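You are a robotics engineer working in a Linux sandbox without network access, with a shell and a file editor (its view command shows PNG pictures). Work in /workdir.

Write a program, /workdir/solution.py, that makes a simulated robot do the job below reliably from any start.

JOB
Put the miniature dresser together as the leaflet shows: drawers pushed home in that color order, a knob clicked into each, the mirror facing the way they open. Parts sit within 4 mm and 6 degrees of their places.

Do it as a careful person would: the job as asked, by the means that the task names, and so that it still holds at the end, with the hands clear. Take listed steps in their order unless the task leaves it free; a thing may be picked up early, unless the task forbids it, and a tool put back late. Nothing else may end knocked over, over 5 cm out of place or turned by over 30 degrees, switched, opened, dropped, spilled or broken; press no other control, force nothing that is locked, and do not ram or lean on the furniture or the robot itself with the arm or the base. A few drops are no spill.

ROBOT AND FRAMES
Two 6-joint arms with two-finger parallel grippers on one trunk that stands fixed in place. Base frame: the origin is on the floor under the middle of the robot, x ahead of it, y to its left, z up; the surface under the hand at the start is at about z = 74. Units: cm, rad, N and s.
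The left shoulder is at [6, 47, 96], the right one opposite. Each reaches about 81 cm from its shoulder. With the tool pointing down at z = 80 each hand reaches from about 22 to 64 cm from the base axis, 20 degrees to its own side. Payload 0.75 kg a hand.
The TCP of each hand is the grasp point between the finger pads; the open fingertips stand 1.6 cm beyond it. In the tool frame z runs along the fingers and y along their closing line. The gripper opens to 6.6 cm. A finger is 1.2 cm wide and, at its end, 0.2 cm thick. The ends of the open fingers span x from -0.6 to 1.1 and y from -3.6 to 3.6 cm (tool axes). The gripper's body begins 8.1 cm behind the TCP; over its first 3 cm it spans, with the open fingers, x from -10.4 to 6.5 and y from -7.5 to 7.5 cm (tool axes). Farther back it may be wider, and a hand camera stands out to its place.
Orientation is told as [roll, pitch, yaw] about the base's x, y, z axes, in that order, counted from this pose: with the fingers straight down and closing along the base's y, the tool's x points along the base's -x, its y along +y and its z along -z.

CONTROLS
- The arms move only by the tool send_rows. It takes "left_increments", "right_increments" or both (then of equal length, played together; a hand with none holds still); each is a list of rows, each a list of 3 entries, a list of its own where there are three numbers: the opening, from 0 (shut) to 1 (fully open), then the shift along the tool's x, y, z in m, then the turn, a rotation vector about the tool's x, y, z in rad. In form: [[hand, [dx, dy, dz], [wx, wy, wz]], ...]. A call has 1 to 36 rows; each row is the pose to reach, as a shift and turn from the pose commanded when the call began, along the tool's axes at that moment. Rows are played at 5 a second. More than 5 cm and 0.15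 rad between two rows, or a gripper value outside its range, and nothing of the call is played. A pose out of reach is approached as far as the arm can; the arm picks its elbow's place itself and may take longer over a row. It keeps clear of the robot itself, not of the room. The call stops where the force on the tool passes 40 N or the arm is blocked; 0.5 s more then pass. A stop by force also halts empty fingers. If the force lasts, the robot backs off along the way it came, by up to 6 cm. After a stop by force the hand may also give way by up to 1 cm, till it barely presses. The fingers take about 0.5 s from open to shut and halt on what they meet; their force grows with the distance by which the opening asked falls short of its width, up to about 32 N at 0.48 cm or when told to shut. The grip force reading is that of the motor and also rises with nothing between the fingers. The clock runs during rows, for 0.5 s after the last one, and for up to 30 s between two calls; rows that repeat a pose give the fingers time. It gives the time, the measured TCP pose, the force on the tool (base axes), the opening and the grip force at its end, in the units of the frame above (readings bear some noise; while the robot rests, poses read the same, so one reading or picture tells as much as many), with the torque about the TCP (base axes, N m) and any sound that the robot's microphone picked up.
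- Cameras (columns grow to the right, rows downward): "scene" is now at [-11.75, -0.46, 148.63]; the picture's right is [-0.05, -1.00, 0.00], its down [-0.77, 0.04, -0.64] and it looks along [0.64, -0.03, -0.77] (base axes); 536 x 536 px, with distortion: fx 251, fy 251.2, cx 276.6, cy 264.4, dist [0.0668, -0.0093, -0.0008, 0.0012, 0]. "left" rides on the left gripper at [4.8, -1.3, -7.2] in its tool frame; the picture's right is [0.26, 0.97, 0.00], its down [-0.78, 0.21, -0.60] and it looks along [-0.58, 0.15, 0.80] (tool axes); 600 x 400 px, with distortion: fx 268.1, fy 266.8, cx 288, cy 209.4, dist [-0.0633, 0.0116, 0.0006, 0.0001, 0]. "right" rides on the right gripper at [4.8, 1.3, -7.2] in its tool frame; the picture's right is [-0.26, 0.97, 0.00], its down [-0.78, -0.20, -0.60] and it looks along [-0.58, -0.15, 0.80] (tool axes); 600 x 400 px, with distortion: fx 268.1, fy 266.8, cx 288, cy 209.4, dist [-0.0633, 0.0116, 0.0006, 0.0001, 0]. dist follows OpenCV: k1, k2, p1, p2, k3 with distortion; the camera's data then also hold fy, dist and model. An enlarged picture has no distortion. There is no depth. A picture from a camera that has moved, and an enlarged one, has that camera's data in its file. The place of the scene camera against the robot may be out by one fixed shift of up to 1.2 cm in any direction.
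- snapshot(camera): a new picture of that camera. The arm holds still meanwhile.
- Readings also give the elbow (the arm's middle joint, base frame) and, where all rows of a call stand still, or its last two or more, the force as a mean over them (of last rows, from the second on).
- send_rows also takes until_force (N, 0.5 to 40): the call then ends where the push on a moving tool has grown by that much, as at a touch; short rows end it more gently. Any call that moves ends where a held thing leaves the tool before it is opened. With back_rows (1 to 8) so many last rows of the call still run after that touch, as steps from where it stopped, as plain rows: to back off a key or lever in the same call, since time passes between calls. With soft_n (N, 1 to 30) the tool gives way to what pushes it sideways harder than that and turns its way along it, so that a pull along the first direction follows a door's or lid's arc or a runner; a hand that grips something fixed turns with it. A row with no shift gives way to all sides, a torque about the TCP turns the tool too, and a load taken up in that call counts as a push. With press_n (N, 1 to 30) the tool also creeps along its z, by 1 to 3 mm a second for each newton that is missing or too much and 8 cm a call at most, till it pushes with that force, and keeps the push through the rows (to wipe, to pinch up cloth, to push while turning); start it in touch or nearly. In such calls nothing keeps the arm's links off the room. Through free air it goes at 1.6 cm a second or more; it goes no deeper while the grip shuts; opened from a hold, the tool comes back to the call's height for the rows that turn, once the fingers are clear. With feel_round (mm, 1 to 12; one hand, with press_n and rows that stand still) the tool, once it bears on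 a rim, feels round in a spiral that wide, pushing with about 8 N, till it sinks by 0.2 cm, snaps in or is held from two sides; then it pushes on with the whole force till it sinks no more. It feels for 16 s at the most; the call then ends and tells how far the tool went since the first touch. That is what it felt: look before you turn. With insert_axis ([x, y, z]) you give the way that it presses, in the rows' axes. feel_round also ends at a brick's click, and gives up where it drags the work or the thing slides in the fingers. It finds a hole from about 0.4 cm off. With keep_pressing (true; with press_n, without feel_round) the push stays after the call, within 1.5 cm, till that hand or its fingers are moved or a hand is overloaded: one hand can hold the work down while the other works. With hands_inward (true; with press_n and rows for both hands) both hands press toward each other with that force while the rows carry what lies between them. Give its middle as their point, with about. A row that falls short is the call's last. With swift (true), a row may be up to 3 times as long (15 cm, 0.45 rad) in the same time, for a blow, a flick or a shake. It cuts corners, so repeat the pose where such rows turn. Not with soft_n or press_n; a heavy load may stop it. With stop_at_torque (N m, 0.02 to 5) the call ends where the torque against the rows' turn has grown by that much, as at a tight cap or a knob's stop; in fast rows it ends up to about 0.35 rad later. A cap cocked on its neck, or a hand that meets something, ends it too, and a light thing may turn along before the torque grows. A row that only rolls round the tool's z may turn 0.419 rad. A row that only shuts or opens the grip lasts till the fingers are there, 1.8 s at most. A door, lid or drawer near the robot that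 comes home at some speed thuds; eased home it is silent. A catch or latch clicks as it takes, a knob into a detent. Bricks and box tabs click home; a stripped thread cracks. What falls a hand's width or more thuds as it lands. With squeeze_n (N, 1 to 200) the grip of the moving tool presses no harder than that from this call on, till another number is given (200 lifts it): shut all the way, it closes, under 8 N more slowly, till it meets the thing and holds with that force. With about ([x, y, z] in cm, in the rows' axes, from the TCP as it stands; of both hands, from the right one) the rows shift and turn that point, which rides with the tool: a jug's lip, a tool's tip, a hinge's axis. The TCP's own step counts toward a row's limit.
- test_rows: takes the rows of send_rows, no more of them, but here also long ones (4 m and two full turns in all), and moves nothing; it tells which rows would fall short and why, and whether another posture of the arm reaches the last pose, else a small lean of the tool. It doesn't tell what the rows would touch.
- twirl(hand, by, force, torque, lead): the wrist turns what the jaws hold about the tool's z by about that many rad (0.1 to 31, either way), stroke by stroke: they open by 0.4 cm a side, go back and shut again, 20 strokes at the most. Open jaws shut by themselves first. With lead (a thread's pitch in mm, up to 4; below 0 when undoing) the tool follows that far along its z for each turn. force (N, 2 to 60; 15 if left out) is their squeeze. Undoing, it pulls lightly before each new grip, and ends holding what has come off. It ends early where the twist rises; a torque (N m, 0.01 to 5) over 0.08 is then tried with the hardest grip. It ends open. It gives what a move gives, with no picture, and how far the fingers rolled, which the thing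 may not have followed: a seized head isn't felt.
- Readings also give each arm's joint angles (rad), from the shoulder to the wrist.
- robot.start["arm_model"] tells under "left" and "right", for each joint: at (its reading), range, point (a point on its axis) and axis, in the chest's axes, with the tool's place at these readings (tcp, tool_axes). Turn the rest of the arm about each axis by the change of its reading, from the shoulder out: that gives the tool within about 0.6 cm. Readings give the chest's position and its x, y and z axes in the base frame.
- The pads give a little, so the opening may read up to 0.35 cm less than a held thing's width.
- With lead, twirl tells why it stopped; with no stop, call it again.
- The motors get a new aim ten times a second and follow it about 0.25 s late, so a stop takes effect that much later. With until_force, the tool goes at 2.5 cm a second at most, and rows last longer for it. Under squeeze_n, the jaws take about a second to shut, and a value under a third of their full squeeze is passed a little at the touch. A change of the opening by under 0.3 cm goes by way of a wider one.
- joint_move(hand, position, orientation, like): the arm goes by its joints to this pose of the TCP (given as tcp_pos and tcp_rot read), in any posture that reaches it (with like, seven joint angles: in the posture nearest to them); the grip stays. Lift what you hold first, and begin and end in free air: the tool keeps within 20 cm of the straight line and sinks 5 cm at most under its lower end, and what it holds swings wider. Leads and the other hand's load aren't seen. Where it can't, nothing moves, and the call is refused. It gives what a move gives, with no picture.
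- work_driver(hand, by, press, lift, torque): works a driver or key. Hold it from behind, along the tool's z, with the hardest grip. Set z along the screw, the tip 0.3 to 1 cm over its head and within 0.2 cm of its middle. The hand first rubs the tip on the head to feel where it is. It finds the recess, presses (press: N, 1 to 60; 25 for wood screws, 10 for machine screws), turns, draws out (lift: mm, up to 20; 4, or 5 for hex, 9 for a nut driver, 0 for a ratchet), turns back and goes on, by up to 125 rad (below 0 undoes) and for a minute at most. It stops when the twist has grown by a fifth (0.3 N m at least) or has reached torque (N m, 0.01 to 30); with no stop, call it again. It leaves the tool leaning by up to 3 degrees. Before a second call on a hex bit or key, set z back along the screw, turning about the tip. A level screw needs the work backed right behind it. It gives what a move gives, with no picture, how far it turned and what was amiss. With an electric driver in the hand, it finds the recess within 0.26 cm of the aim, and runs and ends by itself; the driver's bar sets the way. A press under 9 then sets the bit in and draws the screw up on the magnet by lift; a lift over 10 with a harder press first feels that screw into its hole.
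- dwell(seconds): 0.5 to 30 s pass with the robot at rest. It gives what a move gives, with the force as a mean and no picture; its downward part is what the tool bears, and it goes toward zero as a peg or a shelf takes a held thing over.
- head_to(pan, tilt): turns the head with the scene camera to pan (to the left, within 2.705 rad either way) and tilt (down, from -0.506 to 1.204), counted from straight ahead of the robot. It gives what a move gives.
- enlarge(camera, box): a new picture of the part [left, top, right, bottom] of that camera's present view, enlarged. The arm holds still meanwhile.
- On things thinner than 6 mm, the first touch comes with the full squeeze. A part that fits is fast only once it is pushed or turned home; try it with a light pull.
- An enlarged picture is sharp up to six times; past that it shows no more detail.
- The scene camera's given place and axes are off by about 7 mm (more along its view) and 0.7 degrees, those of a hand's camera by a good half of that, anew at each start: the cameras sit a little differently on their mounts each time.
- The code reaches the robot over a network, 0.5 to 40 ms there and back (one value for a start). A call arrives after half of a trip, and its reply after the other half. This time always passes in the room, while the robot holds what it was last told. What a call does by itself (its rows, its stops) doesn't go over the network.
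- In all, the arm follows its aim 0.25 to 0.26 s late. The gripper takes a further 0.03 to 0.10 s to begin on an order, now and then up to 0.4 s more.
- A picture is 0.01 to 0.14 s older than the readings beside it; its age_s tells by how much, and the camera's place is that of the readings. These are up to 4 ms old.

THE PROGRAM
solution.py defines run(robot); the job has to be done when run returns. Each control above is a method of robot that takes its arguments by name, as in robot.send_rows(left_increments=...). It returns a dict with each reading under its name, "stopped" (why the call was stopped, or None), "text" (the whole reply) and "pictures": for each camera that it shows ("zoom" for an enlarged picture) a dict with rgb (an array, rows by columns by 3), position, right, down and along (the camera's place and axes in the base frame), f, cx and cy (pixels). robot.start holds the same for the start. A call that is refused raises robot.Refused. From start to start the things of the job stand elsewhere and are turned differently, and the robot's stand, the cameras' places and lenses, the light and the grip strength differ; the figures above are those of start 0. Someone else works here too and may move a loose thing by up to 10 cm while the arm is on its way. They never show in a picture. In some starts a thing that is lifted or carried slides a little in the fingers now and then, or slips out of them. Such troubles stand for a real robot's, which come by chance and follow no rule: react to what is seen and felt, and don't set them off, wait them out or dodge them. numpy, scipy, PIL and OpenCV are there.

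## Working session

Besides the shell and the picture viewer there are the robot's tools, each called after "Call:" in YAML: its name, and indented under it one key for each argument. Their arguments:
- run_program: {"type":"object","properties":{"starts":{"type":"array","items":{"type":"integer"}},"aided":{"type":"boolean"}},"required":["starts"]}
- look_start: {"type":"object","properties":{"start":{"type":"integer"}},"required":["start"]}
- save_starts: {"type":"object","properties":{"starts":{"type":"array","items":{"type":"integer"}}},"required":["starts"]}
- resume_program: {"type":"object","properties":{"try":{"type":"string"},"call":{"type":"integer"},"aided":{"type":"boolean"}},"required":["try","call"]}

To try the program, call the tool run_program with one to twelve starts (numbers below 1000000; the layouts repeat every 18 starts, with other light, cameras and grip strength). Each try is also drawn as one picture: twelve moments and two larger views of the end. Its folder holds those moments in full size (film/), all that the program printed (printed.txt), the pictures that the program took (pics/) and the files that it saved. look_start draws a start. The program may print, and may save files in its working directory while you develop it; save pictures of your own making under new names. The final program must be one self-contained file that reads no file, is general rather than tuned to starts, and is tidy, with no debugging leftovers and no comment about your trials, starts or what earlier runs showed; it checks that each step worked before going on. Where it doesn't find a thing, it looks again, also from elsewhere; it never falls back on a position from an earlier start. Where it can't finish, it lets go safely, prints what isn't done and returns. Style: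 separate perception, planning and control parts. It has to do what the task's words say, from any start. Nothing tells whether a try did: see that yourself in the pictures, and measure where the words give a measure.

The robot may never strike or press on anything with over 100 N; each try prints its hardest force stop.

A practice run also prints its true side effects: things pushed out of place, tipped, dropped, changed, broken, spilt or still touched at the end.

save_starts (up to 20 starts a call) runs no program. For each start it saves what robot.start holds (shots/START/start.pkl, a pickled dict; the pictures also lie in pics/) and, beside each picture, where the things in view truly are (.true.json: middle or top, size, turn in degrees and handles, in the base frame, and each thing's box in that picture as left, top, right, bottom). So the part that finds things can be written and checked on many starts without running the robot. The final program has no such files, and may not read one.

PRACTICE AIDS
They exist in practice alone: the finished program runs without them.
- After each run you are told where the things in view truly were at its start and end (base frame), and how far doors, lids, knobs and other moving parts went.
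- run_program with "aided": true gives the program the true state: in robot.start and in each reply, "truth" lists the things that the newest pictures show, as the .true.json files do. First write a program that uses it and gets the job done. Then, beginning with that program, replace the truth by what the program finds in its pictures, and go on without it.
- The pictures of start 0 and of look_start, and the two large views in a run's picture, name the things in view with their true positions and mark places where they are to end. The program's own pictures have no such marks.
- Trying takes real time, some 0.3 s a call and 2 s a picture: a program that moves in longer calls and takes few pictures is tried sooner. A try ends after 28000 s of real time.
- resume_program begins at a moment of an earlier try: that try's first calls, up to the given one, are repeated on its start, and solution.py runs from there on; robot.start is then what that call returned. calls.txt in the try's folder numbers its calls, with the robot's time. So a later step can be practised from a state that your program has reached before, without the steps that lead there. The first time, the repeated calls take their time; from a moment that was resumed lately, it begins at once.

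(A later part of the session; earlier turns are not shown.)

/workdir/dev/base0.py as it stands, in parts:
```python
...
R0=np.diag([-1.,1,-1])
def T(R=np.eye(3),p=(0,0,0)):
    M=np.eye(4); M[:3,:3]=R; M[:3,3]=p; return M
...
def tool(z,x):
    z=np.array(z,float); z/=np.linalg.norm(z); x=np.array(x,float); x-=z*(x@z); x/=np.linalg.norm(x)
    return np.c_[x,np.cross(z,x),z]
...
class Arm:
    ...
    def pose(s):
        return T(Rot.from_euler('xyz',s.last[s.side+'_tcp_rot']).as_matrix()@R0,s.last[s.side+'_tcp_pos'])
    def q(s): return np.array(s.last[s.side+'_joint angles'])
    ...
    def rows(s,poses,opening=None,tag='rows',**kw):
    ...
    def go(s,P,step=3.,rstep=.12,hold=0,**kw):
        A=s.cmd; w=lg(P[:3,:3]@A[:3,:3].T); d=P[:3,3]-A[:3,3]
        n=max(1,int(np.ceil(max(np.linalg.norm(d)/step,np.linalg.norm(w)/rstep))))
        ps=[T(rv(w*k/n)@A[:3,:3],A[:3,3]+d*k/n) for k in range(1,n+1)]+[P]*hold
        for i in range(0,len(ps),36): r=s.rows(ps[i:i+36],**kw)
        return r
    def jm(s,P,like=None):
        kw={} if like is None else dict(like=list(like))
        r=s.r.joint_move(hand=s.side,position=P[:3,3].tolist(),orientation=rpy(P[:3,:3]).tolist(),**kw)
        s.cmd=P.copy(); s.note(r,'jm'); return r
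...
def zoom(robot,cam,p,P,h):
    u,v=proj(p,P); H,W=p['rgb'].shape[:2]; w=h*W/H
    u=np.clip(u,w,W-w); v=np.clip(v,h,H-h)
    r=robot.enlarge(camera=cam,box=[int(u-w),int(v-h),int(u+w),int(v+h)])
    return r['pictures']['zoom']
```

Call:
run_program:
  starts: [0,1,2,3,4,5,6,7,8]
  aided: true

```text
start 0: the program ran to its end; ended at 3 s after 7 calls; force stops 0; side effects: none; picture: runs/006_start0/film.png
truly, at the start (base frame, cm): miniature dresser middle [37.4, 2.5, 85.7], turned -9.0 degrees; shelf board middle [40.0, -18.7, 78.6], turned -90.0 degrees; shelf board middle [46.0, -18.7, 78.6], turned -90.0 degrees; shelf board middle [52.0, -18.7, 78.6], turned -90.0 degrees; dresser top middle [48.5, -33.8, 75.2], turned -2.0 degrees; oval mirror middle [34.0, -18.7, 78.3], turned -90.0 degrees; blue drawer middle [33.8, 16.3, 78.4], turned 115.0 degrees; teal drawer middle [53.1, 27.4, 78.4], turned 60.0 degrees; green drawer middle [40.1, 28.6, 78.4], turned 42.0 degrees; cream drawer middle [45.0, 14.9, 78.4], turned -36.0 degrees; copper knob middle [37.0, -27.2, 75.4], turned 13.0 degrees; copper knob middle [32.5, -35.7, 75.8], turned 90.0 degrees; copper knob middle [27.4, -33.9, 75.4], turned -15.0 degrees; leaflet middle [64.2, 15.3, 99.5], turned -90.0 degrees; door key middle [36.2, 37.5, 77.5], turned -90.0 degrees
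truly, at the end (base frame, cm): miniature dresser middle [37.4, 2.5, 85.7], turned -9.0 degrees; shelf board middle [40.0, -18.7, 78.6], turned -90.0 degrees; shelf board middle [46.0, -18.7, 78.6], turned -90.0 degrees; shelf board middle [52.0, -18.7, 78.6], turned -90.0 degrees; dresser top middle [48.5, -33.8, 75.2], turned -2.0 degrees; oval mirror middle [34.0, -18.7, 78.3], turned -90.0 degrees; blue drawer middle [33.8, 16.3, 78.4], turned 115.0 degrees; teal drawer middle [53.1, 27.4, 78.4], turned 60.0 degrees; green drawer middle [40.1, 28.6, 78.4], turned 42.0 degrees; cream drawer middle [45.0, 14.9, 78.4], turned -36.0 degrees; copper knob middle [37.0, -27.2, 75.4], turned 13.0 degrees; copper knob middle [32.5, -35.7, 75.8], turned 90.0 degrees; copper knob middle [27.4, -33.9, 75.4], turned -15.0 degrees; copper knob middle [54.6, -24.8, 75.4], turned -66.0 degrees; door key middle [36.2, 37.5, 77.5], turned -90.0 degrees; thumb nut middle [33.0, 44.0, 74.8], turned 90.0 degrees

start 1: the program ran to its end; ended at 4 s after 7 calls; force stops 0; side effects: none; picture: runs/006_start1/film.png
truly, at the start (base frame, cm): miniature dresser middle [49.8, -2.2, 85.7], turned -90.0 degrees; shelf board middle [40.0, -18.7, 78.6], turned -90.0 degrees; shelf board middle [46.0, -18.7, 78.6], turned -90.0 degrees; shelf board middle [52.0, -18.7, 78.6], turned -90.0 degrees; dresser top middle [49.4, -32.7, 75.2], turned -2.0 degrees; oval mirror middle [34.0, -18.7, 78.3], turned -90.0 degrees; blue drawer middle [40.3, 14.9, 78.4], turned -176.0 degrees; teal drawer middle [48.6, 23.1, 78.4], turned -8.0 degrees; green drawer middle [33.3, 26.4, 78.4], turned -172.0 degrees; cream drawer middle [53.3, 12.2, 78.4], turned -102.0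 degrees; copper knob middle [27.9, -29.1, 75.4], turned 157.0 degrees; copper knob middle [36.3, -40.7, 75.4], turned -108.0 degrees; copper knob middle [36.4, -0.9, 75.4], turned -36.0 degrees; copper knob middle [29.0, -16.3, 75.4], turned 127.0 degrees; leaflet middle [64.1, 13.8, 99.5], turned -90.0 degrees; door key middle [36.3, 37.5, 77.5], turned -90.0 degrees
truly, at the end (base frame, cm): miniature dresser middle [49.8, -2.2, 85.7], turned -90.0 degrees; shelf board middle [40.0, -18.7, 78.6], turned -90.0 degrees; shelf board middle [46.0, -18.7, 78.6], turned -90.0 degrees; shelf board middle [52.0, -18.7, 78.6], turned -90.0 degrees; dresser top middle [49.4, -32.7, 75.2], turned -2.0 degrees; oval mirror middle [34.0, -18.7, 78.3], turned -90.0 degrees; blue drawer middle [40.3, 14.9, 78.4], turned -176.0 degrees; teal drawer middle [48.6, 23.1, 78.4], turned -8.0 degrees; green drawer middle [33.3, 26.4, 78.4], turned -172.0 degrees; cream drawer middle [53.3, 12.2, 78.4], turned -102.0 degrees; copper knob middle [27.9, -29.1, 75.4], turned 157.0 degrees; copper knob middle [36.3, -40.7, 75.4], turned -108.0 degrees; copper knob middle [36.4, -0.9, 75.4], turned -36.0 degrees; copper knob middle [29.0, -16.3, 75.4], turned 127.0 degrees; door key middle [36.3, 37.5, 77.5], turned -90.0 degrees; thumb nut middle [33.0, 44.0, 74.8], turned 90.0 degrees

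start 2: the program ran to its end; ended at 3 s after 7 calls; force stops 0; side effects: none; picture: runs/006_start2/film.png
truly, at the start (base frame, cm): miniature dresser middle [49.8, -12.2, 85.7], turned -90.0 degrees; shelf board middle [40.0, -28.7, 78.6], turned -90.0 degrees; shelf board middle [46.0, -28.7, 78.6], turned -90.0 degrees; shelf board middle [52.0, -28.7, 78.6], turned -90.0 degrees; dresser top middle [49.5, -43.4, 75.2], turned 0.0 degrees; oval mirror middle [34.0, -28.7, 78.3], turned -90.0 degrees; blue drawer middle [35.7, 15.0, 78.4], turned -90.0 degrees; teal drawer middle [50.6, 15.7, 78.4], turned 76.0 degrees; green drawer middle [30.2, -2.3, 78.4], turned 117.0 degrees; cream drawer middle [45.8, 2.2, 78.4], turned -31.0 degrees; copper knob middle [29.5, -25.7, 75.4], turned -25.0 degrees; copper knob middle [37.5, -16.1, 75.4], turned 32.0 degrees; copper knob middle [27.5, -31.6, 75.4], turned -159.0 degrees; leaflet middle [64.2, 5.3, 99.5], turned -90.0 degrees; door key middle [36.3, 27.5, 77.5], turned -90.0 degrees; thumb nut middle [33.0, 34.0, 74.8], turned 90.0 degrees
truly, at the end (base frame, cm): miniature dresser middle [49.8, -12.2, 85.7], turned -90.0 degrees; shelf board middle [40.0, -28.7, 78.6], turned -90.0 degrees; shelf board middle [46.0, -28.7, 78.6], turned -90.0 degrees; shelf board middle [52.0, -28.7, 78.6], turned -90.0 degrees; dresser top middle [49.5, -43.4, 75.2], turned 0.0 degrees; oval mirror middle [34.0, -28.7, 78.3], turned -90.0 degrees; blue drawer middle [35.7, 15.0, 78.4], turned -90.0 degrees; teal drawer middle [50.6, 15.7, 78.4], turned 76.0 degrees; green drawer middle [30.2, -2.3, 78.4], turned 117.0 degrees; cream drawer middle [45.8, 2.2, 78.4], turned -31.0 degrees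; copper knob middle [29.5, -25.7, 75.4], turned -25.0 degrees; copper knob middle [37.5, -16.1, 75.4], turned 32.0 degrees; copper knob middle [27.5, -31.6, 75.4], turned -159.0 degrees; door key middle [36.3, 27.5, 77.5], turned -90.0 degrees; thumb nut middle [33.0, 39.5, 74.8], turned 90.0 degrees; thumb nut middle [33.0, 34.0, 74.8], turned 90.0 degrees

start 3: the program ran to its end; ended at 4 s after 7 calls; force stops 0; side effects: none; picture: runs/006_start3/film.png
truly, at the start (base frame, cm): miniature dresser middle [55.3, -8.7, 85.7], turned -93.0 degrees; shelf board middle [45.0, -23.7, 78.6], turned -90.0 degrees; shelf board middle [51.0, -23.7, 78.6], turned -90.0 degrees; shelf board middle [57.0, -23.7, 78.6], turned -90.0 degrees; dresser top middle [53.2, -42.1, 75.2], turned -163.0 degrees; oval mirror middle [39.0, -23.7, 78.3], turned -90.0 degrees; blue drawer middle [42.0, 20.4, 78.4], turned 111.0 degrees; teal drawer middle [50.0, 4.0, 78.4], turned 2.0 degrees; green drawer middle [57.6, 19.2, 78.4], turned 99.0 degrees; cream drawer middle [45.8, -6.8, 78.4], turned 92.0 degrees; copper knob middle [42.1, -32.2, 75.4], turned -130.0 degrees; copper knob middle [37.5, -40.7, 75.8], turned 90.0 degrees; copper knob middle [32.0, -38.3, 75.4], turned 56.0 degrees; copper knob middle [36.8, -11.4, 75.4], turned 109.0 degrees; door key middle [41.3, 32.5, 77.5], turned -90.0 degrees; leaflet middle [69.2, 10.3, 99.5], turned -90.0 degrees
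truly, at the end (base frame, cm): miniature dresser middle [55.3, -8.7, 85.7], turned -93.0 degrees; shelf board middle [45.0, -23.7, 78.6], turned -90.0 degrees; shelf board middle [51.0, -23.7, 78.6], turned -90.0 degrees; shelf board middle [57.0, -23.7, 78.6], turned -90.0 degrees; dresser top middle [53.2, -42.1, 75.2], turned -163.0 degrees; oval mirror middle [39.0, -23.7, 78.3], turned -90.0 degrees; blue drawer middle [42.0, 20.4, 78.4], turned 111.0 degrees; teal drawer middle [50.0, 4.0, 78.4], turned 2.0 degrees; green drawer middle [57.6, 19.2, 78.4], turned 99.0 degrees; cream drawer middle [45.8, -6.8, 78.4], turned 92.0 degrees; copper knob middle [42.1, -32.2, 75.4], turned -130.0 degrees; copper knob middle [37.5, -40.7, 75.8], turned 90.0 degrees; copper knob middle [32.0, -38.3, 75.4], turned 56.0 degrees; copper knob middle [36.8, -11.4, 75.4], turned 109.0 degrees; door key middle [41.3, 32.5, 77.5], turned -90.0 degrees; thumb nut middle [38.0, 39.0, 74.8], turned 90.0 degrees

start 4: the program ran to its end; ended at 4 s after 7 calls; force stops 0; side effects: none; picture: runs/006_start4/film.png
truly, at the start (base frame, cm): miniature dresser middle [44.7, 0.5, 85.7], turned 92.0 degrees; shelf board middle [40.0, -13.7, 78.6], turned -90.0 degrees; shelf board middle [46.0, -13.7, 78.6], turned -90.0 degrees; shelf board middle [52.0, -13.7, 78.6], turned -90.0 degrees; dresser top middle [49.5, -28.4, 75.2], turned 0.0 degrees; oval mirror middle [34.0, -13.7, 78.3], turned -90.0 degrees; blue drawer middle [35.9, 16.8, 78.4], turned -178.0 degrees; teal drawer middle [46.0, 25.6, 78.4], turned 81.0 degrees; green drawer middle [34.9, 33.2, 78.4], turned -125.0 degrees; cream drawer middle [51.6, 11.9, 78.4], turned -171.0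 degrees; copper knob middle [30.3, 9.9, 75.4], turned 65.0 degrees; copper knob middle [28.1, -31.6, 75.4], turned -76.0 degrees; copper knob middle [32.5, -2.6, 75.4], turned 136.0 degrees; leaflet middle [64.1, 20.3, 99.5], turned -90.0 degrees; door key middle [36.2, 42.5, 77.5], turned -90.0 degrees; thumb nut middle [33.0, 49.0, 74.8], turned 90.0 degrees
truly, at the end (base frame, cm): miniature dresser middle [44.7, 0.5, 85.7], turned 92.0 degrees; shelf board middle [40.0, -13.7, 78.6], turned -90.0 degrees; shelf board middle [46.0, -13.7, 78.6], turned -90.0 degrees; shelf board middle [52.0, -13.7, 78.6], turned -90.0 degrees; dresser top middle [49.5, -28.4, 75.2], turned 0.0 degrees; oval mirror middle [34.0, -13.7, 78.3], turned -90.0 degrees; blue drawer middle [35.9, 16.8, 78.4], turned -178.0 degrees; teal drawer middle [46.0, 25.6, 78.4], turned 81.0 degrees; green drawer middle [34.9, 33.2, 78.4], turned -125.0 degrees; cream drawer middle [51.6, 11.9, 78.4], turned -171.0 degrees; copper knob middle [30.3, 9.9, 75.4], turned 65.0 degrees; copper knob middle [28.1, -31.6, 75.4], turned -76.0 degrees; copper knob middle [32.5, -2.6, 75.4], turned 136.0 degrees; door key middle [36.2, 42.5, 77.5], turned -90.0 degrees; red t-shirt middle [36.6, -52.8, 77.4], its own corners (two of the hem, then the upper outer ends) [[27.8, -49.4, 74.2], [37.8, -62.1, 74.1], [40.2, -54.5, 74.1], [32.6, -44.3, 74.1]], the middle of its top edge [43.5, -48.2, 75.0], 21% lying open; thumb nut middle [33.0, 49.0, 74.8], turned 90.0 degrees

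start 5: the program ran to its end; ended at 4 s after 7 calls; force stops 0; side effects: none; picture: runs/006_start5/film.png
truly, at the start (base frame, cm): miniature dresser middle [50.0, 1.8, 85.7], turned -89.0 degrees; shelf board middle [40.0, -13.7, 78.6], turned -90.0 degrees; shelf board middle [46.0, -13.7, 78.6], turned -90.0 degrees; shelf board middle [52.0, -13.7, 78.6], turned -90.0 degrees; dresser top middle [48.5, -29.8, 75.2], turned -5.0 degrees; oval mirror middle [34.0, -13.7, 78.3], turned -90.0 degrees; blue drawer middle [39.3, 2.6, 78.4], turned 109.0 degrees; teal drawer middle [51.9, 31.5, 78.4], turned -84.0 degrees; green drawer middle [33.2, 20.6, 78.4], turned -89.0 degrees; cream drawer middle [52.1, 13.4, 78.4], turned -12.0 degrees; copper knob middle [27.3, -30.2, 75.4], turned 20.0 degrees; copper knob middle [33.8, -22.1, 74.8], turned -178.0 degrees; copper knob middle [26.7, 6.7, 75.4], turned -89.0 degrees; leaflet middle [64.2, 20.3, 99.5], turned -90.0 degrees; door key middle [36.3, 42.5, 77.5], turned -90.0 degrees
truly, at the end (base frame, cm): miniature dresser middle [50.0, 1.8, 85.7], turned -89.0 degrees; shelf board middle [40.0, -13.7, 78.6], turned -90.0 degrees; shelf board middle [46.0, -13.7, 78.6], turned -90.0 degrees; shelf board middle [52.0, -13.7, 78.6], turned -90.0 degrees; dresser top middle [48.5, -29.8, 75.2], turned -5.0 degrees; oval mirror middle [34.0, -13.7, 78.3], turned -90.0 degrees; blue drawer middle [39.3, 2.6, 78.4], turned 109.0 degrees; teal drawer middle [51.9, 31.5, 78.4], turned -84.0 degrees; green drawer middle [33.2, 20.6, 78.4], turned -89.0 degrees; cream drawer middle [52.1, 13.4, 78.4], turned -12.0 degrees; copper knob middle [27.3, -30.2, 75.4], turned 20.0 degrees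; copper knob middle [33.8, -22.1, 74.8], turned -178.0 degrees; copper knob middle [26.7, 6.7, 75.4], turned -89.0 degrees; door key middle [36.3, 42.5, 77.5], turned -90.0 degrees; red t-shirt middle [36.6, -52.8, 77.4], its own corners (two of the hem, then the upper outer ends) [[27.8, -49.4, 74.2], [37.8, -62.1, 74.1], [40.2, -54.5, 74.1], [32.6, -44.3, 74.1]], the middle of its top edge [43.5, -48.3, 75.0], 21% lying open; thumb nut middle [33.0, 49.0, 74.8], turned 90.0 degrees

start 6: the program ran to its end; ended at 4 s after 7 calls; force stops 0; side effects: none; picture: runs/006_start6/film.png
truly, at the start (base frame, cm): miniature dresser middle [34.6, 3.2, 85.7], turned -157.0 degrees; shelf board middle [40.0, -18.7, 78.6], turned -90.0 degrees; shelf board middle [46.0, -18.7, 78.6], turned -90.0 degrees; shelf board middle [52.0, -18.7, 78.6], turned -90.0 degrees; dresser top middle [49.2, -35.1, 75.2], turned 175.0 degrees; oval mirror middle [34.0, -18.7, 78.3], turned -90.0 degrees; blue drawer middle [50.5, 30.9, 78.4], turned -24.0 degrees; teal drawer middle [44.7, 18.5, 78.4], turned -12.0 degrees; green drawer middle [31.9, 23.6, 78.4], turned -33.0 degrees; cream drawer middle [49.9, -2.5, 78.4], turned -79.0 degrees; copper knob middle [29.6, -28.8, 75.4], turned 110.0 degrees; copper knob middle [29.2, -17.4, 75.4], turned 71.0 degrees; copper knob middle [54.9, -11.1, 75.4], turned 22.0 degrees; copper knob middle [27.8, -40.3, 75.4], turned -24.0 degrees; leaflet middle [64.2, 15.3, 99.5], turned -90.0 degrees; door key middle [36.2, 37.5, 77.5], turned -90.0 degrees
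truly, at the end (base frame, cm): miniature dresser middle [34.6, 3.2, 85.7], turned -157.0 degrees; shelf board middle [40.0, -18.7, 78.6], turned -90.0 degrees; shelf board middle [46.0, -18.7, 78.6], turned -90.0 degrees; shelf board middle [52.0, -18.7, 78.6], turned -90.0 degrees; dresser top middle [49.2, -35.1, 75.2], turned 175.0 degrees; oval mirror middle [34.0, -18.7, 78.3], turned -90.0 degrees; blue drawer middle [50.5, 30.9, 78.4], turned -24.0 degrees; teal drawer middle [44.7, 18.5, 78.4], turned -12.0 degrees; green drawer middle [31.9, 23.6, 78.4], turned -33.0 degrees; cream drawer middle [49.9, -2.5, 78.4], turned -79.0 degrees; copper knob middle [29.6, -28.8, 75.4], turned 110.0 degrees; copper knob middle [29.2, -17.4, 75.4], turned 71.0 degrees; copper knob middle [27.8, -40.3, 75.4], turned -24.0 degrees; door key middle [36.2, 37.5, 77.5], turned -90.0 degrees; thumb nut middle [33.0, 44.0, 74.8], turned 90.0 degrees; thumb nut middle [33.0, 49.5, 74.8], turned 90.0 degrees

start 7: the program ran to its end; ended at 3 s after 7 calls; force stops 0; side effects: none; picture: runs/006_start7/film.png
truly, at the start (base frame, cm): miniature dresser middle [49.8, -2.2, 85.7], turned -90.0 degrees; shelf board middle [40.0, -18.7, 78.6], turned -90.0 degrees; shelf board middle [46.0, -18.7, 78.6], turned -90.0 degrees; shelf board middle [52.0, -18.7, 78.6], turned -90.0 degrees; dresser top middle [49.5, -33.4, 75.2], turned 0.0 degrees; oval mirror middle [34.0, -18.7, 78.3], turned -90.0 degrees; blue drawer middle [37.8, 18.6, 78.4], turned 163.0 degrees; teal drawer middle [50.9, 12.5, 78.4], turned -56.0 degrees; green drawer middle [48.6, 30.3, 78.4], turned -5.0 degrees; cream drawer middle [33.2, -0.2, 78.4], turned -93.0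 degrees; copper knob middle [35.7, -26.2, 75.4], turned -131.0 degrees; copper knob middle [39.1, -27.9, 75.4], turned -81.0 degrees; copper knob middle [28.3, -24.7, 75.4], turned 17.0 degrees; copper knob middle [43.1, -11.3, 75.4], turned -54.0 degrees; leaflet middle [64.2, 15.3, 99.5], turned -90.0 degrees; door key middle [36.3, 37.5, 77.5], turned -90.0 degrees
truly, at the end (base frame, cm): miniature dresser middle [49.8, -2.2, 85.7], turned -90.0 degrees; shelf board middle [40.0, -18.7, 78.6], turned -90.0 degrees; shelf board middle [46.0, -18.7, 78.6], turned -90.0 degrees; shelf board middle [52.0, -18.7, 78.6], turned -90.0 degrees; dresser top middle [49.5, -33.4, 75.2], turned 0.0 degrees; oval mirror middle [34.0, -18.7, 78.3], turned -90.0 degrees; blue drawer middle [37.8, 18.6, 78.4], turned 163.0 degrees; teal drawer middle [50.9, 12.5, 78.4], turned -56.0 degrees; green drawer middle [48.6, 30.3, 78.4], turned -5.0 degrees; cream drawer middle [33.2, -0.2, 78.4], turned -93.0 degrees; copper knob middle [35.7, -26.2, 75.4], turned -131.0 degrees; copper knob middle [39.1, -27.9, 75.4], turned -81.0 degrees; copper knob middle [28.3, -24.7, 75.4], turned 17.0 degrees; copper knob middle [43.1, -11.3, 75.4], turned -54.0 degrees; door key middle [36.3, 37.5, 77.5], turned -90.0 degrees; thumb nut middle [33.0, 44.0, 74.8], turned 90.0 degrees

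start 8: the program ran to its end; ended at 4 s after 7 calls; force stops 0; side effects: none; picture: runs/006_start8/film.png
truly, at the start (base frame, cm): miniature dresser middle [50.3, -3.2, 85.7], turned -87.0 degrees; shelf board middle [40.0, -18.7, 78.6], turned -90.0 degrees; shelf board middle [46.0, -18.7, 78.6], turned -90.0 degrees; shelf board middle [52.0, -18.7, 78.6], turned -90.0 degrees; dresser top middle [48.8, -35.7, 75.2], turned -22.0 degrees; oval mirror middle [34.0, -18.7, 78.3], turned -90.0 degrees; blue drawer middle [38.6, 11.4, 78.4], turned -142.0 degrees; teal drawer middle [46.2, 34.4, 78.4], turned 179.0 degrees; green drawer middle [33.6, 30.4, 78.4], turned -180.0 degrees; cream drawer middle [48.9, 22.0, 78.4], turned -24.0 degrees; copper knob middle [34.3, -4.2, 75.4], turned 45.0 degrees; copper knob middle [34.8, -0.1, 75.4], turned -62.0 degrees; copper knob middle [39.1, 0.9, 75.4], turned -55.0 degrees; copper knob middle [26.9, -27.8, 75.4], turned 47.0 degrees; leaflet middle [64.2, 15.3, 99.5], turned -90.0 degrees; door key middle [36.3, 37.5, 77.5], turned -90.0 degrees
truly, at the end (base frame, cm): miniature dresser middle [50.3, -3.2, 85.7], turned -87.0 degrees; shelf board middle [40.0, -18.7, 78.6], turned -90.0 degrees; shelf board middle [46.0, -18.7, 78.6], turned -90.0 degrees; shelf board middle [52.0, -18.7, 78.6], turned -90.0 degrees; dresser top middle [48.8, -35.7, 75.2], turned -22.0 degrees; oval mirror middle [34.0, -18.7, 78.3], turned -90.0 degrees; blue drawer middle [38.6, 11.4, 78.4], turned -142.0 degrees; teal drawer middle [46.2, 34.4, 78.4], turned 179.0 degrees; green drawer middle [33.6, 30.4, 78.4], turned -180.0 degrees; cream drawer middle [48.9, 22.0, 78.4], turned -24.0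 degrees; copper knob middle [34.3, -4.2, 75.4], turned 45.0 degrees; copper knob middle [34.8, -0.1, 75.4], turned -62.0 degrees; copper knob middle [39.1, 0.9, 75.4], turned -55.0 degrees; copper knob middle [26.9, -27.8, 75.4], turned 47.0 degrees; door key middle [36.3, 37.5, 77.5], turned -90.0 degrees; thumb nut middle [33.0, 44.0, 74.8], turned 90.0 degrees
```

```bash
cd /workdir; ls -ld --time-style=full-iso runs/*/ | awk '{print $7,$9}'
```

```text
19:55:30.875258188 runs/002_start1/
20:02:34.827273683 runs/003_start1/
20:06:16.083281770 runs/004_start1/
20:11:53.791294113 runs/005_start1/
20:15:54.715302918 runs/006_start0/
20:15:52.635302842 runs/006_start1/
20:16:24.651304013 runs/006_start2/
20:15:52.599302841 runs/006_start3/
20:16:24.947304023 runs/006_start4/
20:15:52.763302847 runs/006_start5/
20:16:54.551305105 runs/006_start6/
20:16:25.539304045 runs/006_start7/
20:16:27.443304115 runs/006_start8/
```

```bash
cd /workdir
python3 - <<'EOF'
import json,numpy as np
np.set_printoptions(precision=2,suppress=True)
def cam(f): 
    c=json.load(open(f)); return {k:np.array(v) if isinstance(v,list) else v for k,v in c.items()}
def ray(c,u,v): 
    return c['along']+c['right']*(u-c['cx'])/c['f']+c['down']*(v-c['cy'])/c['f']
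def hit(c,u,v,ax,val,off=(0,0)):
    r=ray(c,(u-off[0])/1.4,(v-off[1])/1.4); t=(val-c['position'][ax])/r[ax]; return c['position']+t*r
c=cam('runs/002_start1/pics/009_zoom.json')
print('feet bottoms',hit(c,266,667,2,74),hit(c,535,665,2,74))
for X in (44.7,45.5):
  print('X',X)
  for n,p in dict(baseL=(240,611),baseR=(565,607),baseLb=(241,627),baseRb=(564,623)).items(): print(n,hit(c,*p,0,X))
  for n,p in dict(topL=(234,283),topR=(591,281),topLi=(259,283),topRi=(566,282),botL=(248,608),botLi=(270,608),botR=(556,606),g3=(254,370),g2=(259,457),g1=(263,537)).items(): print(n,hit(c,*p,0,X+0.35))
for z in (96.0,96.6):
  for n,p in dict(tl=(234,283),bl=(238,112),br=(571,111),bli=(238,121),d1=(246,243),d2=(249,139),d3=(576,241)).items(): print(n,hit(c,*p,2,z))
c=cam('runs/002_start1/pics/011_zoom.json'); o=(0,750)
for n,p in dict(a=(168,858),b=(438,862),c=(530,1143),d=(225,1141),h1=(235,879),h2=(378,881),h3=(297,1116),h4=(453,1119)).items(): print(n,hit(c,*p,2,74.7,o))
for n,p in dict(b1=(272,897),b2=(328,897),b3=(370,1040),b4=(302,1040),s1=(313,934),s2=(328,1000)).items(): print(n,hit(c,*p,2,76.4,o))
for n,p in dict(k1=(311,1213),k2=(552,1213),k3=(623,1423),k4=(366,1425),h1=(371,1252),h2=(514,1251),h3=(410,1380),h4=(560,1378)).items(): print(n,hit(c,*p,2,75.1,o))
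c=cam('runs/002_start1/pics/010_zoom.json'); o=(750,0)
for n,p in dict(r1=(915,192),r3=(1367,659),r4=(973,662),sl=(976,482),sr=(1302,480)).items(): print(n,hit(c,*p,2,75.4,o))
for n,p in dict(r3b=(1362,682),r4b=(972,686)).items(): print(n,hit(c,*p,2,74,o))
EOF
python3 - <<'EOF'
import cv2
im=cv2.imread('/workdir/runs/003_start1/pics/010_zoom.png'); im2=cv2.imread('/workdir/runs/003_start1/pics/011_zoom.png')
import numpy as np
g=lambda i:(255*(i/255.)**0.55).astype(np.uint8)
a=cv2.resize(g(im[0:200,100:400]),None,fx=3,fy=3,interpolation=cv2.INTER_CUBIC); b=cv2.resize(g(im2[0:200,200:500]),None,fx=3,fy=3,interpolation=cv2.INTER_CUBIC)
im=cv2.imread('/workdir/runs/002_start1/pics/009_zoom.png')
c=cv2.resize(g(im[340:490,150:375]),None,fx=4,fy=4,interpolation=cv2.INTER_CUBIC); d=cv2.resize(g(im[70:220,260:485]),None,fx=4,fy=4,interpolation=cv2.INTER_CUBIC)
cv2.imwrite('/workdir/v/a.png',np.vstack([np.hstack([a,b]),np.hstack([c,d])]))
EOF
```

```text
feet bottoms [44.84  2.73 74.  ] [44.95 -8.51 74.  ]
X 44.7
baseL [44.7   3.7  77.94]
baseR [44.7  -9.43 78.22]
baseLb [44.7   3.69 76.89]
baseRb [44.7  -9.47 77.17]
topL [45.05  3.4  95.9 ]
topR [45.05 -9.01 96.01]
topLi [45.05  2.53 95.9 ]
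topRi [45.05 -8.15 95.96]
botL [45.05  3.39 77.69]
botLi [45.05  2.5  77.69]
botR [45.05 -9.12 77.84]
g3 [45.05  2.81 91.56]
g2 [45.05  2.74 86.86]
g1 [45.05  2.69 82.18]
X 45.5
baseL [45.5   3.76 76.92]
baseR [45.5  -9.56 77.2 ]
baseLb [45.5   3.74 75.85]
baseRb [45.5  -9.6  76.14]
topL [45.85  3.45 95.14]
topR [45.85 -9.14 95.25]
topLi [45.85  2.57 95.14]
topRi [45.85 -8.26 95.2 ]
botL [45.85  3.44 76.68]
botLi [45.85  2.54 76.68]
botR [45.85 -9.25 76.82]
g3 [45.85  2.85 90.74]
g2 [45.85  2.78 85.97]
g1 [45.85  2.73 81.22]
tl [44.95  3.39 96.  ]
bl [54.29  3.53 96.  ]
br [54.36 -9.01 96.  ]
bli [53.76  3.52 96.  ]
d1 [47.    3.03 96.  ]
d2 [52.71  3.08 96.  ]
d3 [47.11 -8.65 96.  ]
tl [44.32  3.36 96.6 ]
bl [53.56  3.49 96.6 ]
br [53.62 -8.91 96.6 ]
bli [53.03  3.48 96.6 ]
d1 [46.35  3.   96.6 ]
d2 [52.    3.04 96.6 ]
d3 [46.46 -8.55 96.6 ]
a [ 56.23 -27.83  74.7 ]
b [ 56.02 -38.53  74.7 ]
c [ 42.41 -38.2   74.7 ]
d [ 42.49 -27.23  74.7 ]
h1 [ 55.11 -30.26  74.7 ]
h2 [ 55.01 -35.89  74.7 ]
h3 [ 43.6  -30.08  74.7 ]
h4 [ 43.47 -35.72  74.7 ]
b1 [ 52.68 -30.8   76.4 ]
b2 [ 52.68 -32.95  76.4 ]
b3 [ 45.76 -32.84  76.4 ]
b4 [ 45.76 -30.36  76.4 ]
s1 [ 50.82 -31.94  76.4 ]
s2 [ 47.62 -31.75  76.4 ]
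k1 [ 39.14 -29.46  75.1 ]
k2 [ 39.14 -37.89  75.1 ]
k3 [ 30.96 -37.77  75.1 ]
k4 [ 30.89 -29.34  75.1 ]
h1 [ 37.53 -31.16  75.1 ]
h2 [ 37.58 -36.11  75.1 ]
h3 [ 32.55 -31.21  75.1 ]
h4 [ 32.63 -36.21  75.1 ]
r1 [ 53.14 -12.65  75.4 ]
r3 [ 32.62 -25.82  75.4 ]
r4 [ 32.5  -12.72  75.4 ]
sl [ 39.65 -13.58  75.4 ]
sr [ 39.74 -25.06  75.4 ]
r3b [ 32.58 -25.95  74.  ]
r4b [ 32.42 -12.83  74.  ]
```

View /workdir/v/a.png

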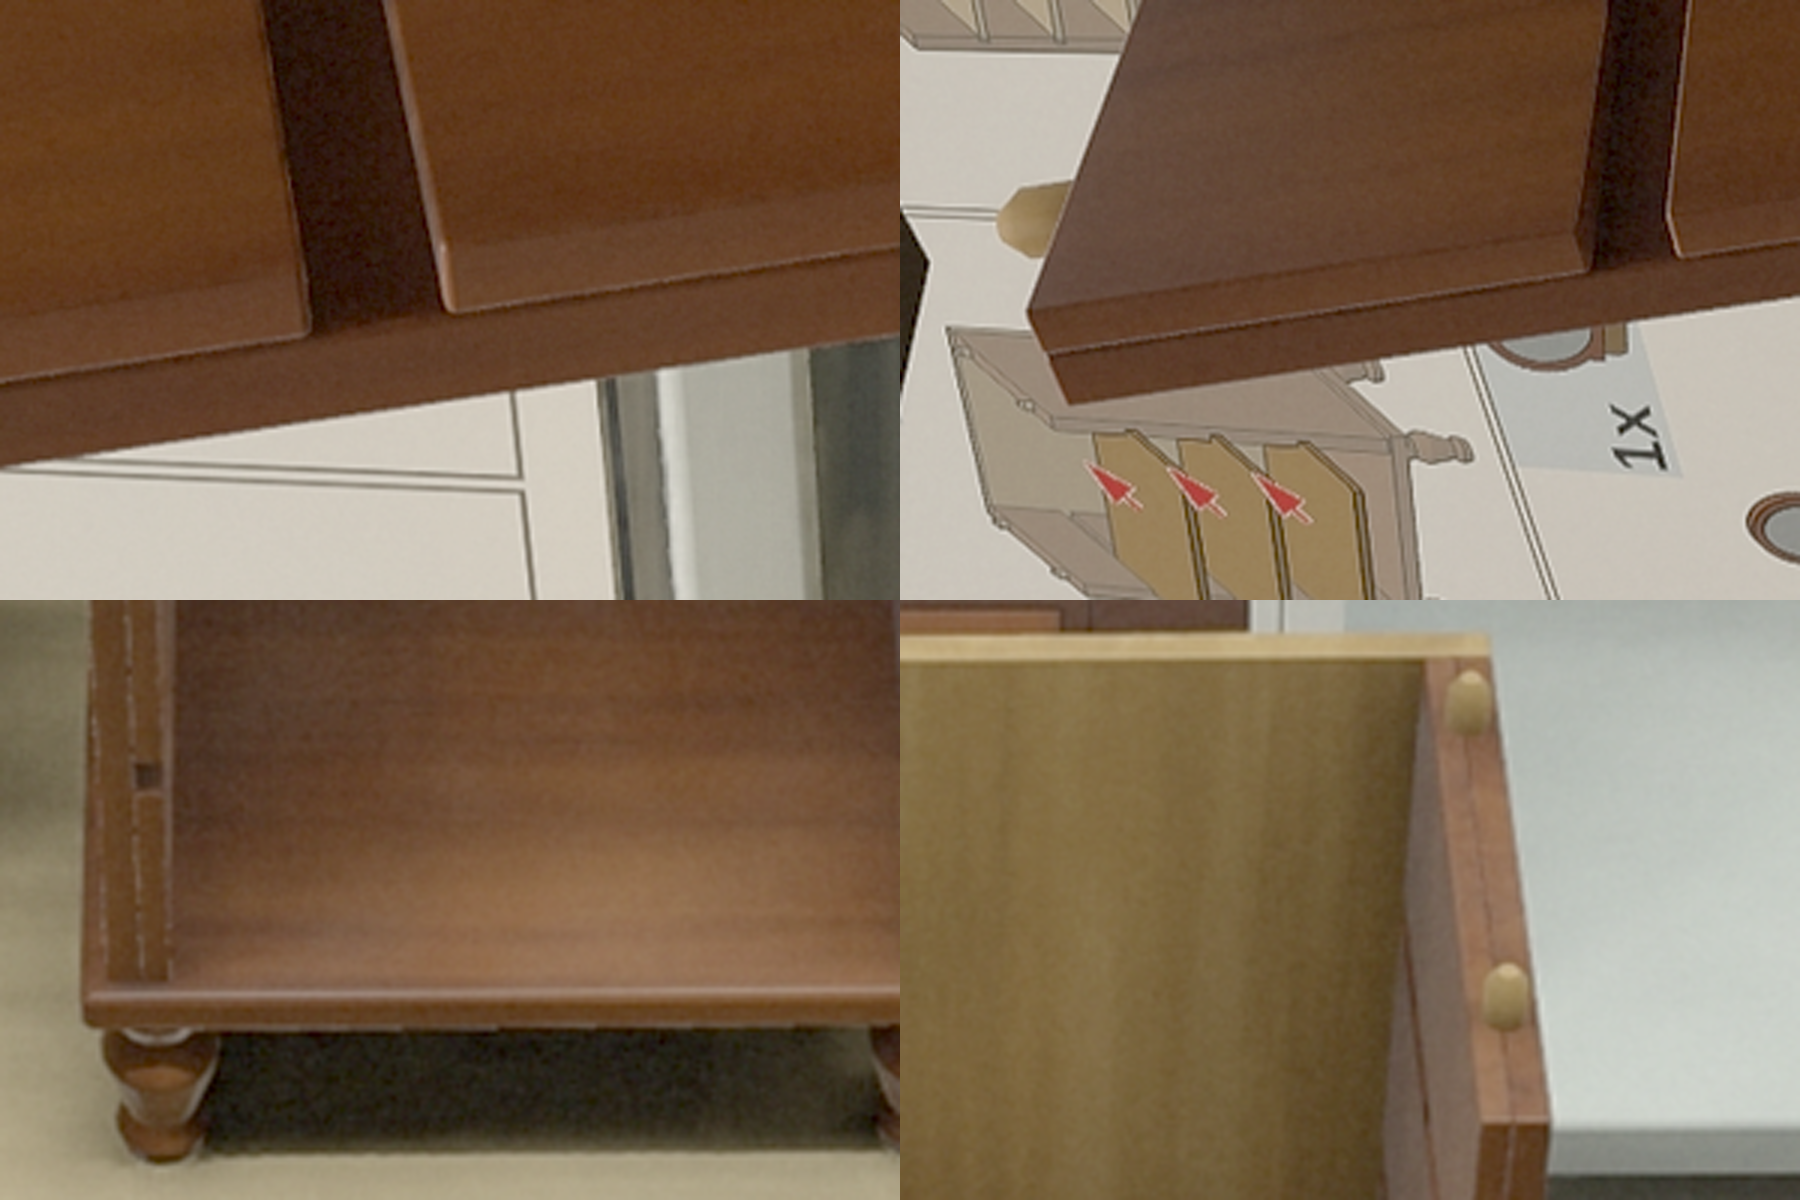

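```bash
cd /workdir/dev; cat > e5.py <<'EOF'
def run(robot):
    log=[]; R=Arm(robot,'right',log); L=Arm(robot,'left',log); shots=[]
    def keep(tag,pic,A): shots.append(dict(tag=tag,pic=pic,side=A.side,pose=A.pose(),q=A.q(),cmd=A.cmd.copy(),w=A.last[A.side+'_gripper_width']))
    L.go(T(R0,[26,40,110]),step=4); R.go(T(R0,[26,-20,112]),step=4)
    robot.head_to(pan=0.0,tilt=0.9)
    p=robot.snapshot(camera='scene')['pictures']['scene']
    a=p['along']; rt=p['right']; dn=p['down']; c=p['position']+a*45+rt*10
    # gripper portraits
    for tag,z,x,op in (('back',-rt,-dn,1),('side',-rt,a,1),('side0',-rt,a,0),('side2',-rt,-a,0.3)):
        try: R.jm(T(tool(z,x),c-rt*8))
        except Exception as e: print(tag,e); continue
        R.rows([R.cmd]*3,opening=op)
        keep(tag,zoom(robot,'scene',p,c+rt*1,85),R)
        keep(tag+'z',zoom(robot,'scene',p,c-rt*4.5,45),R)
        keep(tag+'h',robot.snapshot(camera='right')['pictures']['right'],R)
    R.rows([R.cmd]*3,opening=1)
    # hand views of the parts from many postures
    rng=np.random.default_rng(0)
    for A,O,ys,tgt in ((R,L,-1,np.array([45,-15,82.])),(L,R,1,np.array([45,12,82.]))):
        A.jm(T(R0,[30,20*ys,108]))
        n=0
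        while n<14:
            pos=np.array([rng.uniform(24,42),ys*rng.uniform(3,34),rng.uniform(98,106)])
            d=tgt-pos; d/=np.linalg.norm(d); d=d+rng.normal(size=3)*.15; d/=np.linalg.norm(d)
            x=rng.normal(size=3); x-=d*(x@d); x/=np.linalg.norm(x)
            z=d*np.cos(.35)+x*np.sin(.35)
            if z[2]>-.55: continue
            try: A.jm(T(tool(z,x),pos))
            except Exception as e: continue
            n+=1
            robot.dwell(seconds=.5); A.last=robot.dwell(seconds=.5)
            keep('view',robot.snapshot(camera=A.side)['pictures'][A.side],A)
        A.jm(T(R0,[26,40*ys,110]))
    pickle.dump(dict(shots=shots,log=log),open('log.pkl','wb'))
EOF
cat base0.py e5.py > ../solution.py
```

```text
(no output)
```

Call:
run_program:
  starts: [1,7]
  aided: true

```text
start 1: the program ran to its end; ended at 162 s after 141 calls; force stops 0; side effects: none; picture: runs/007_start1/film.png
truly, at the start (base frame, cm): miniature dresser middle [49.8, -2.2, 85.7], turned -90.0 degrees; shelf board middle [40.0, -18.7, 78.6], turned -90.0 degrees; shelf board middle [46.0, -18.7, 78.6], turned -90.0 degrees; shelf board middle [52.0, -18.7, 78.6], turned -90.0 degrees; dresser top middle [49.4, -32.7, 75.2], turned -2.0 degrees; oval mirror middle [34.0, -18.7, 78.3], turned -90.0 degrees; blue drawer middle [40.3, 14.9, 78.4], turned -176.0 degrees; teal drawer middle [48.6, 23.1, 78.4], turned -8.0 degrees; green drawer middle [33.3, 26.4, 78.4], turned -172.0 degrees; cream drawer middle [53.3, 12.2, 78.4], turned -102.0 degrees; copper knob middle [27.9, -29.1, 75.4], turned 157.0 degrees; copper knob middle [36.3, -40.7, 75.4], turned -108.0 degrees; copper knob middle [36.4, -0.9, 75.4], turned -36.0 degrees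; copper knob middle [29.0, -16.3, 75.4], turned 127.0 degrees; leaflet middle [64.1, 13.8, 99.5], turned -90.0 degrees; door key middle [36.3, 37.5, 77.5], turned -90.0 degrees
truly, at the end (base frame, cm): miniature dresser middle [49.8, -2.2, 85.7], turned -90.0 degrees; shelf board middle [40.0, -18.7, 78.6], turned -90.0 degrees; shelf board middle [46.0, -18.7, 78.6], turned -90.0 degrees; shelf board middle [52.0, -18.7, 78.6], turned -90.0 degrees; dresser top middle [49.4, -32.7, 75.2], turned -2.0 degrees; oval mirror middle [34.0, -18.7, 78.3], turned -90.0 degrees; blue drawer middle [40.3, 14.9, 78.4], turned -176.0 degrees; teal drawer middle [48.6, 23.1, 78.4], turned -8.0 degrees; green drawer middle [33.3, 26.4, 78.4], turned -172.0 degrees; cream drawer middle [53.3, 12.2, 78.4], turned -102.0 degrees; copper knob middle [27.9, -29.1, 75.4], turned 157.0 degrees; copper knob middle [36.3, -40.7, 75.4], turned -108.0 degrees; copper knob middle [36.4, -0.9, 75.4], turned -36.0 degrees; copper knob middle [29.0, -16.3, 75.4], turned 127.0 degrees; door key middle [36.3, 37.5, 77.5], turned -90.0 degrees; thumb nut middle [33.0, 44.0, 74.8], turned 90.0 degrees

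start 7: the program ran to its end; ended at 158 s after 141 calls; force stops 0; side effects: none; picture: runs/007_start7/film.png
truly, at the start (base frame, cm): miniature dresser middle [49.8, -2.2, 85.7], turned -90.0 degrees; shelf board middle [40.0, -18.7, 78.6], turned -90.0 degrees; shelf board middle [46.0, -18.7, 78.6], turned -90.0 degrees; shelf board middle [52.0, -18.7, 78.6], turned -90.0 degrees; dresser top middle [49.5, -33.4, 75.2], turned 0.0 degrees; oval mirror middle [34.0, -18.7, 78.3], turned -90.0 degrees; blue drawer middle [37.8, 18.6, 78.4], turned 163.0 degrees; teal drawer middle [50.9, 12.5, 78.4], turned -56.0 degrees; green drawer middle [48.6, 30.3, 78.4], turned -5.0 degrees; cream drawer middle [33.2, -0.2, 78.4], turned -93.0 degrees; copper knob middle [35.7, -26.2, 75.4], turned -131.0 degrees; copper knob middle [39.1, -27.9, 75.4], turned -81.0 degrees; copper knob middle [28.3, -24.7, 75.4], turned 17.0 degrees; copper knob middle [43.1, -11.3, 75.4], turned -54.0 degrees; leaflet middle [64.2, 15.3, 99.5], turned -90.0 degrees; door key middle [36.3, 37.5, 77.5], turned -90.0 degrees
truly, at the end (base frame, cm): miniature dresser middle [49.8, -2.2, 85.7], turned -90.0 degrees; shelf board middle [40.0, -18.7, 78.6], turned -90.0 degrees; shelf board middle [46.0, -18.7, 78.6], turned -90.0 degrees; shelf board middle [52.0, -18.7, 78.6], turned -90.0 degrees; dresser top middle [49.5, -33.4, 75.2], turned 0.0 degrees; oval mirror middle [34.0, -18.7, 78.3], turned -90.0 degrees; blue drawer middle [37.8, 18.6, 78.4], turned 163.0 degrees; teal drawer middle [50.9, 12.5, 78.4], turned -56.0 degrees; green drawer middle [48.6, 30.3, 78.4], turned -5.0 degrees; cream drawer middle [33.2, -0.2, 78.4], turned -93.0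 degrees; copper knob middle [35.7, -26.2, 75.4], turned -131.0 degrees; copper knob middle [39.1, -27.9, 75.4], turned -81.0 degrees; copper knob middle [28.3, -24.7, 75.4], turned 17.0 degrees; copper knob middle [43.1, -11.3, 75.4], turned -54.0 degrees; door key middle [36.3, 37.5, 77.5], turned -90.0 degrees; thumb nut middle [33.0, 44.0, 74.8], turned 90.0 degrees
```

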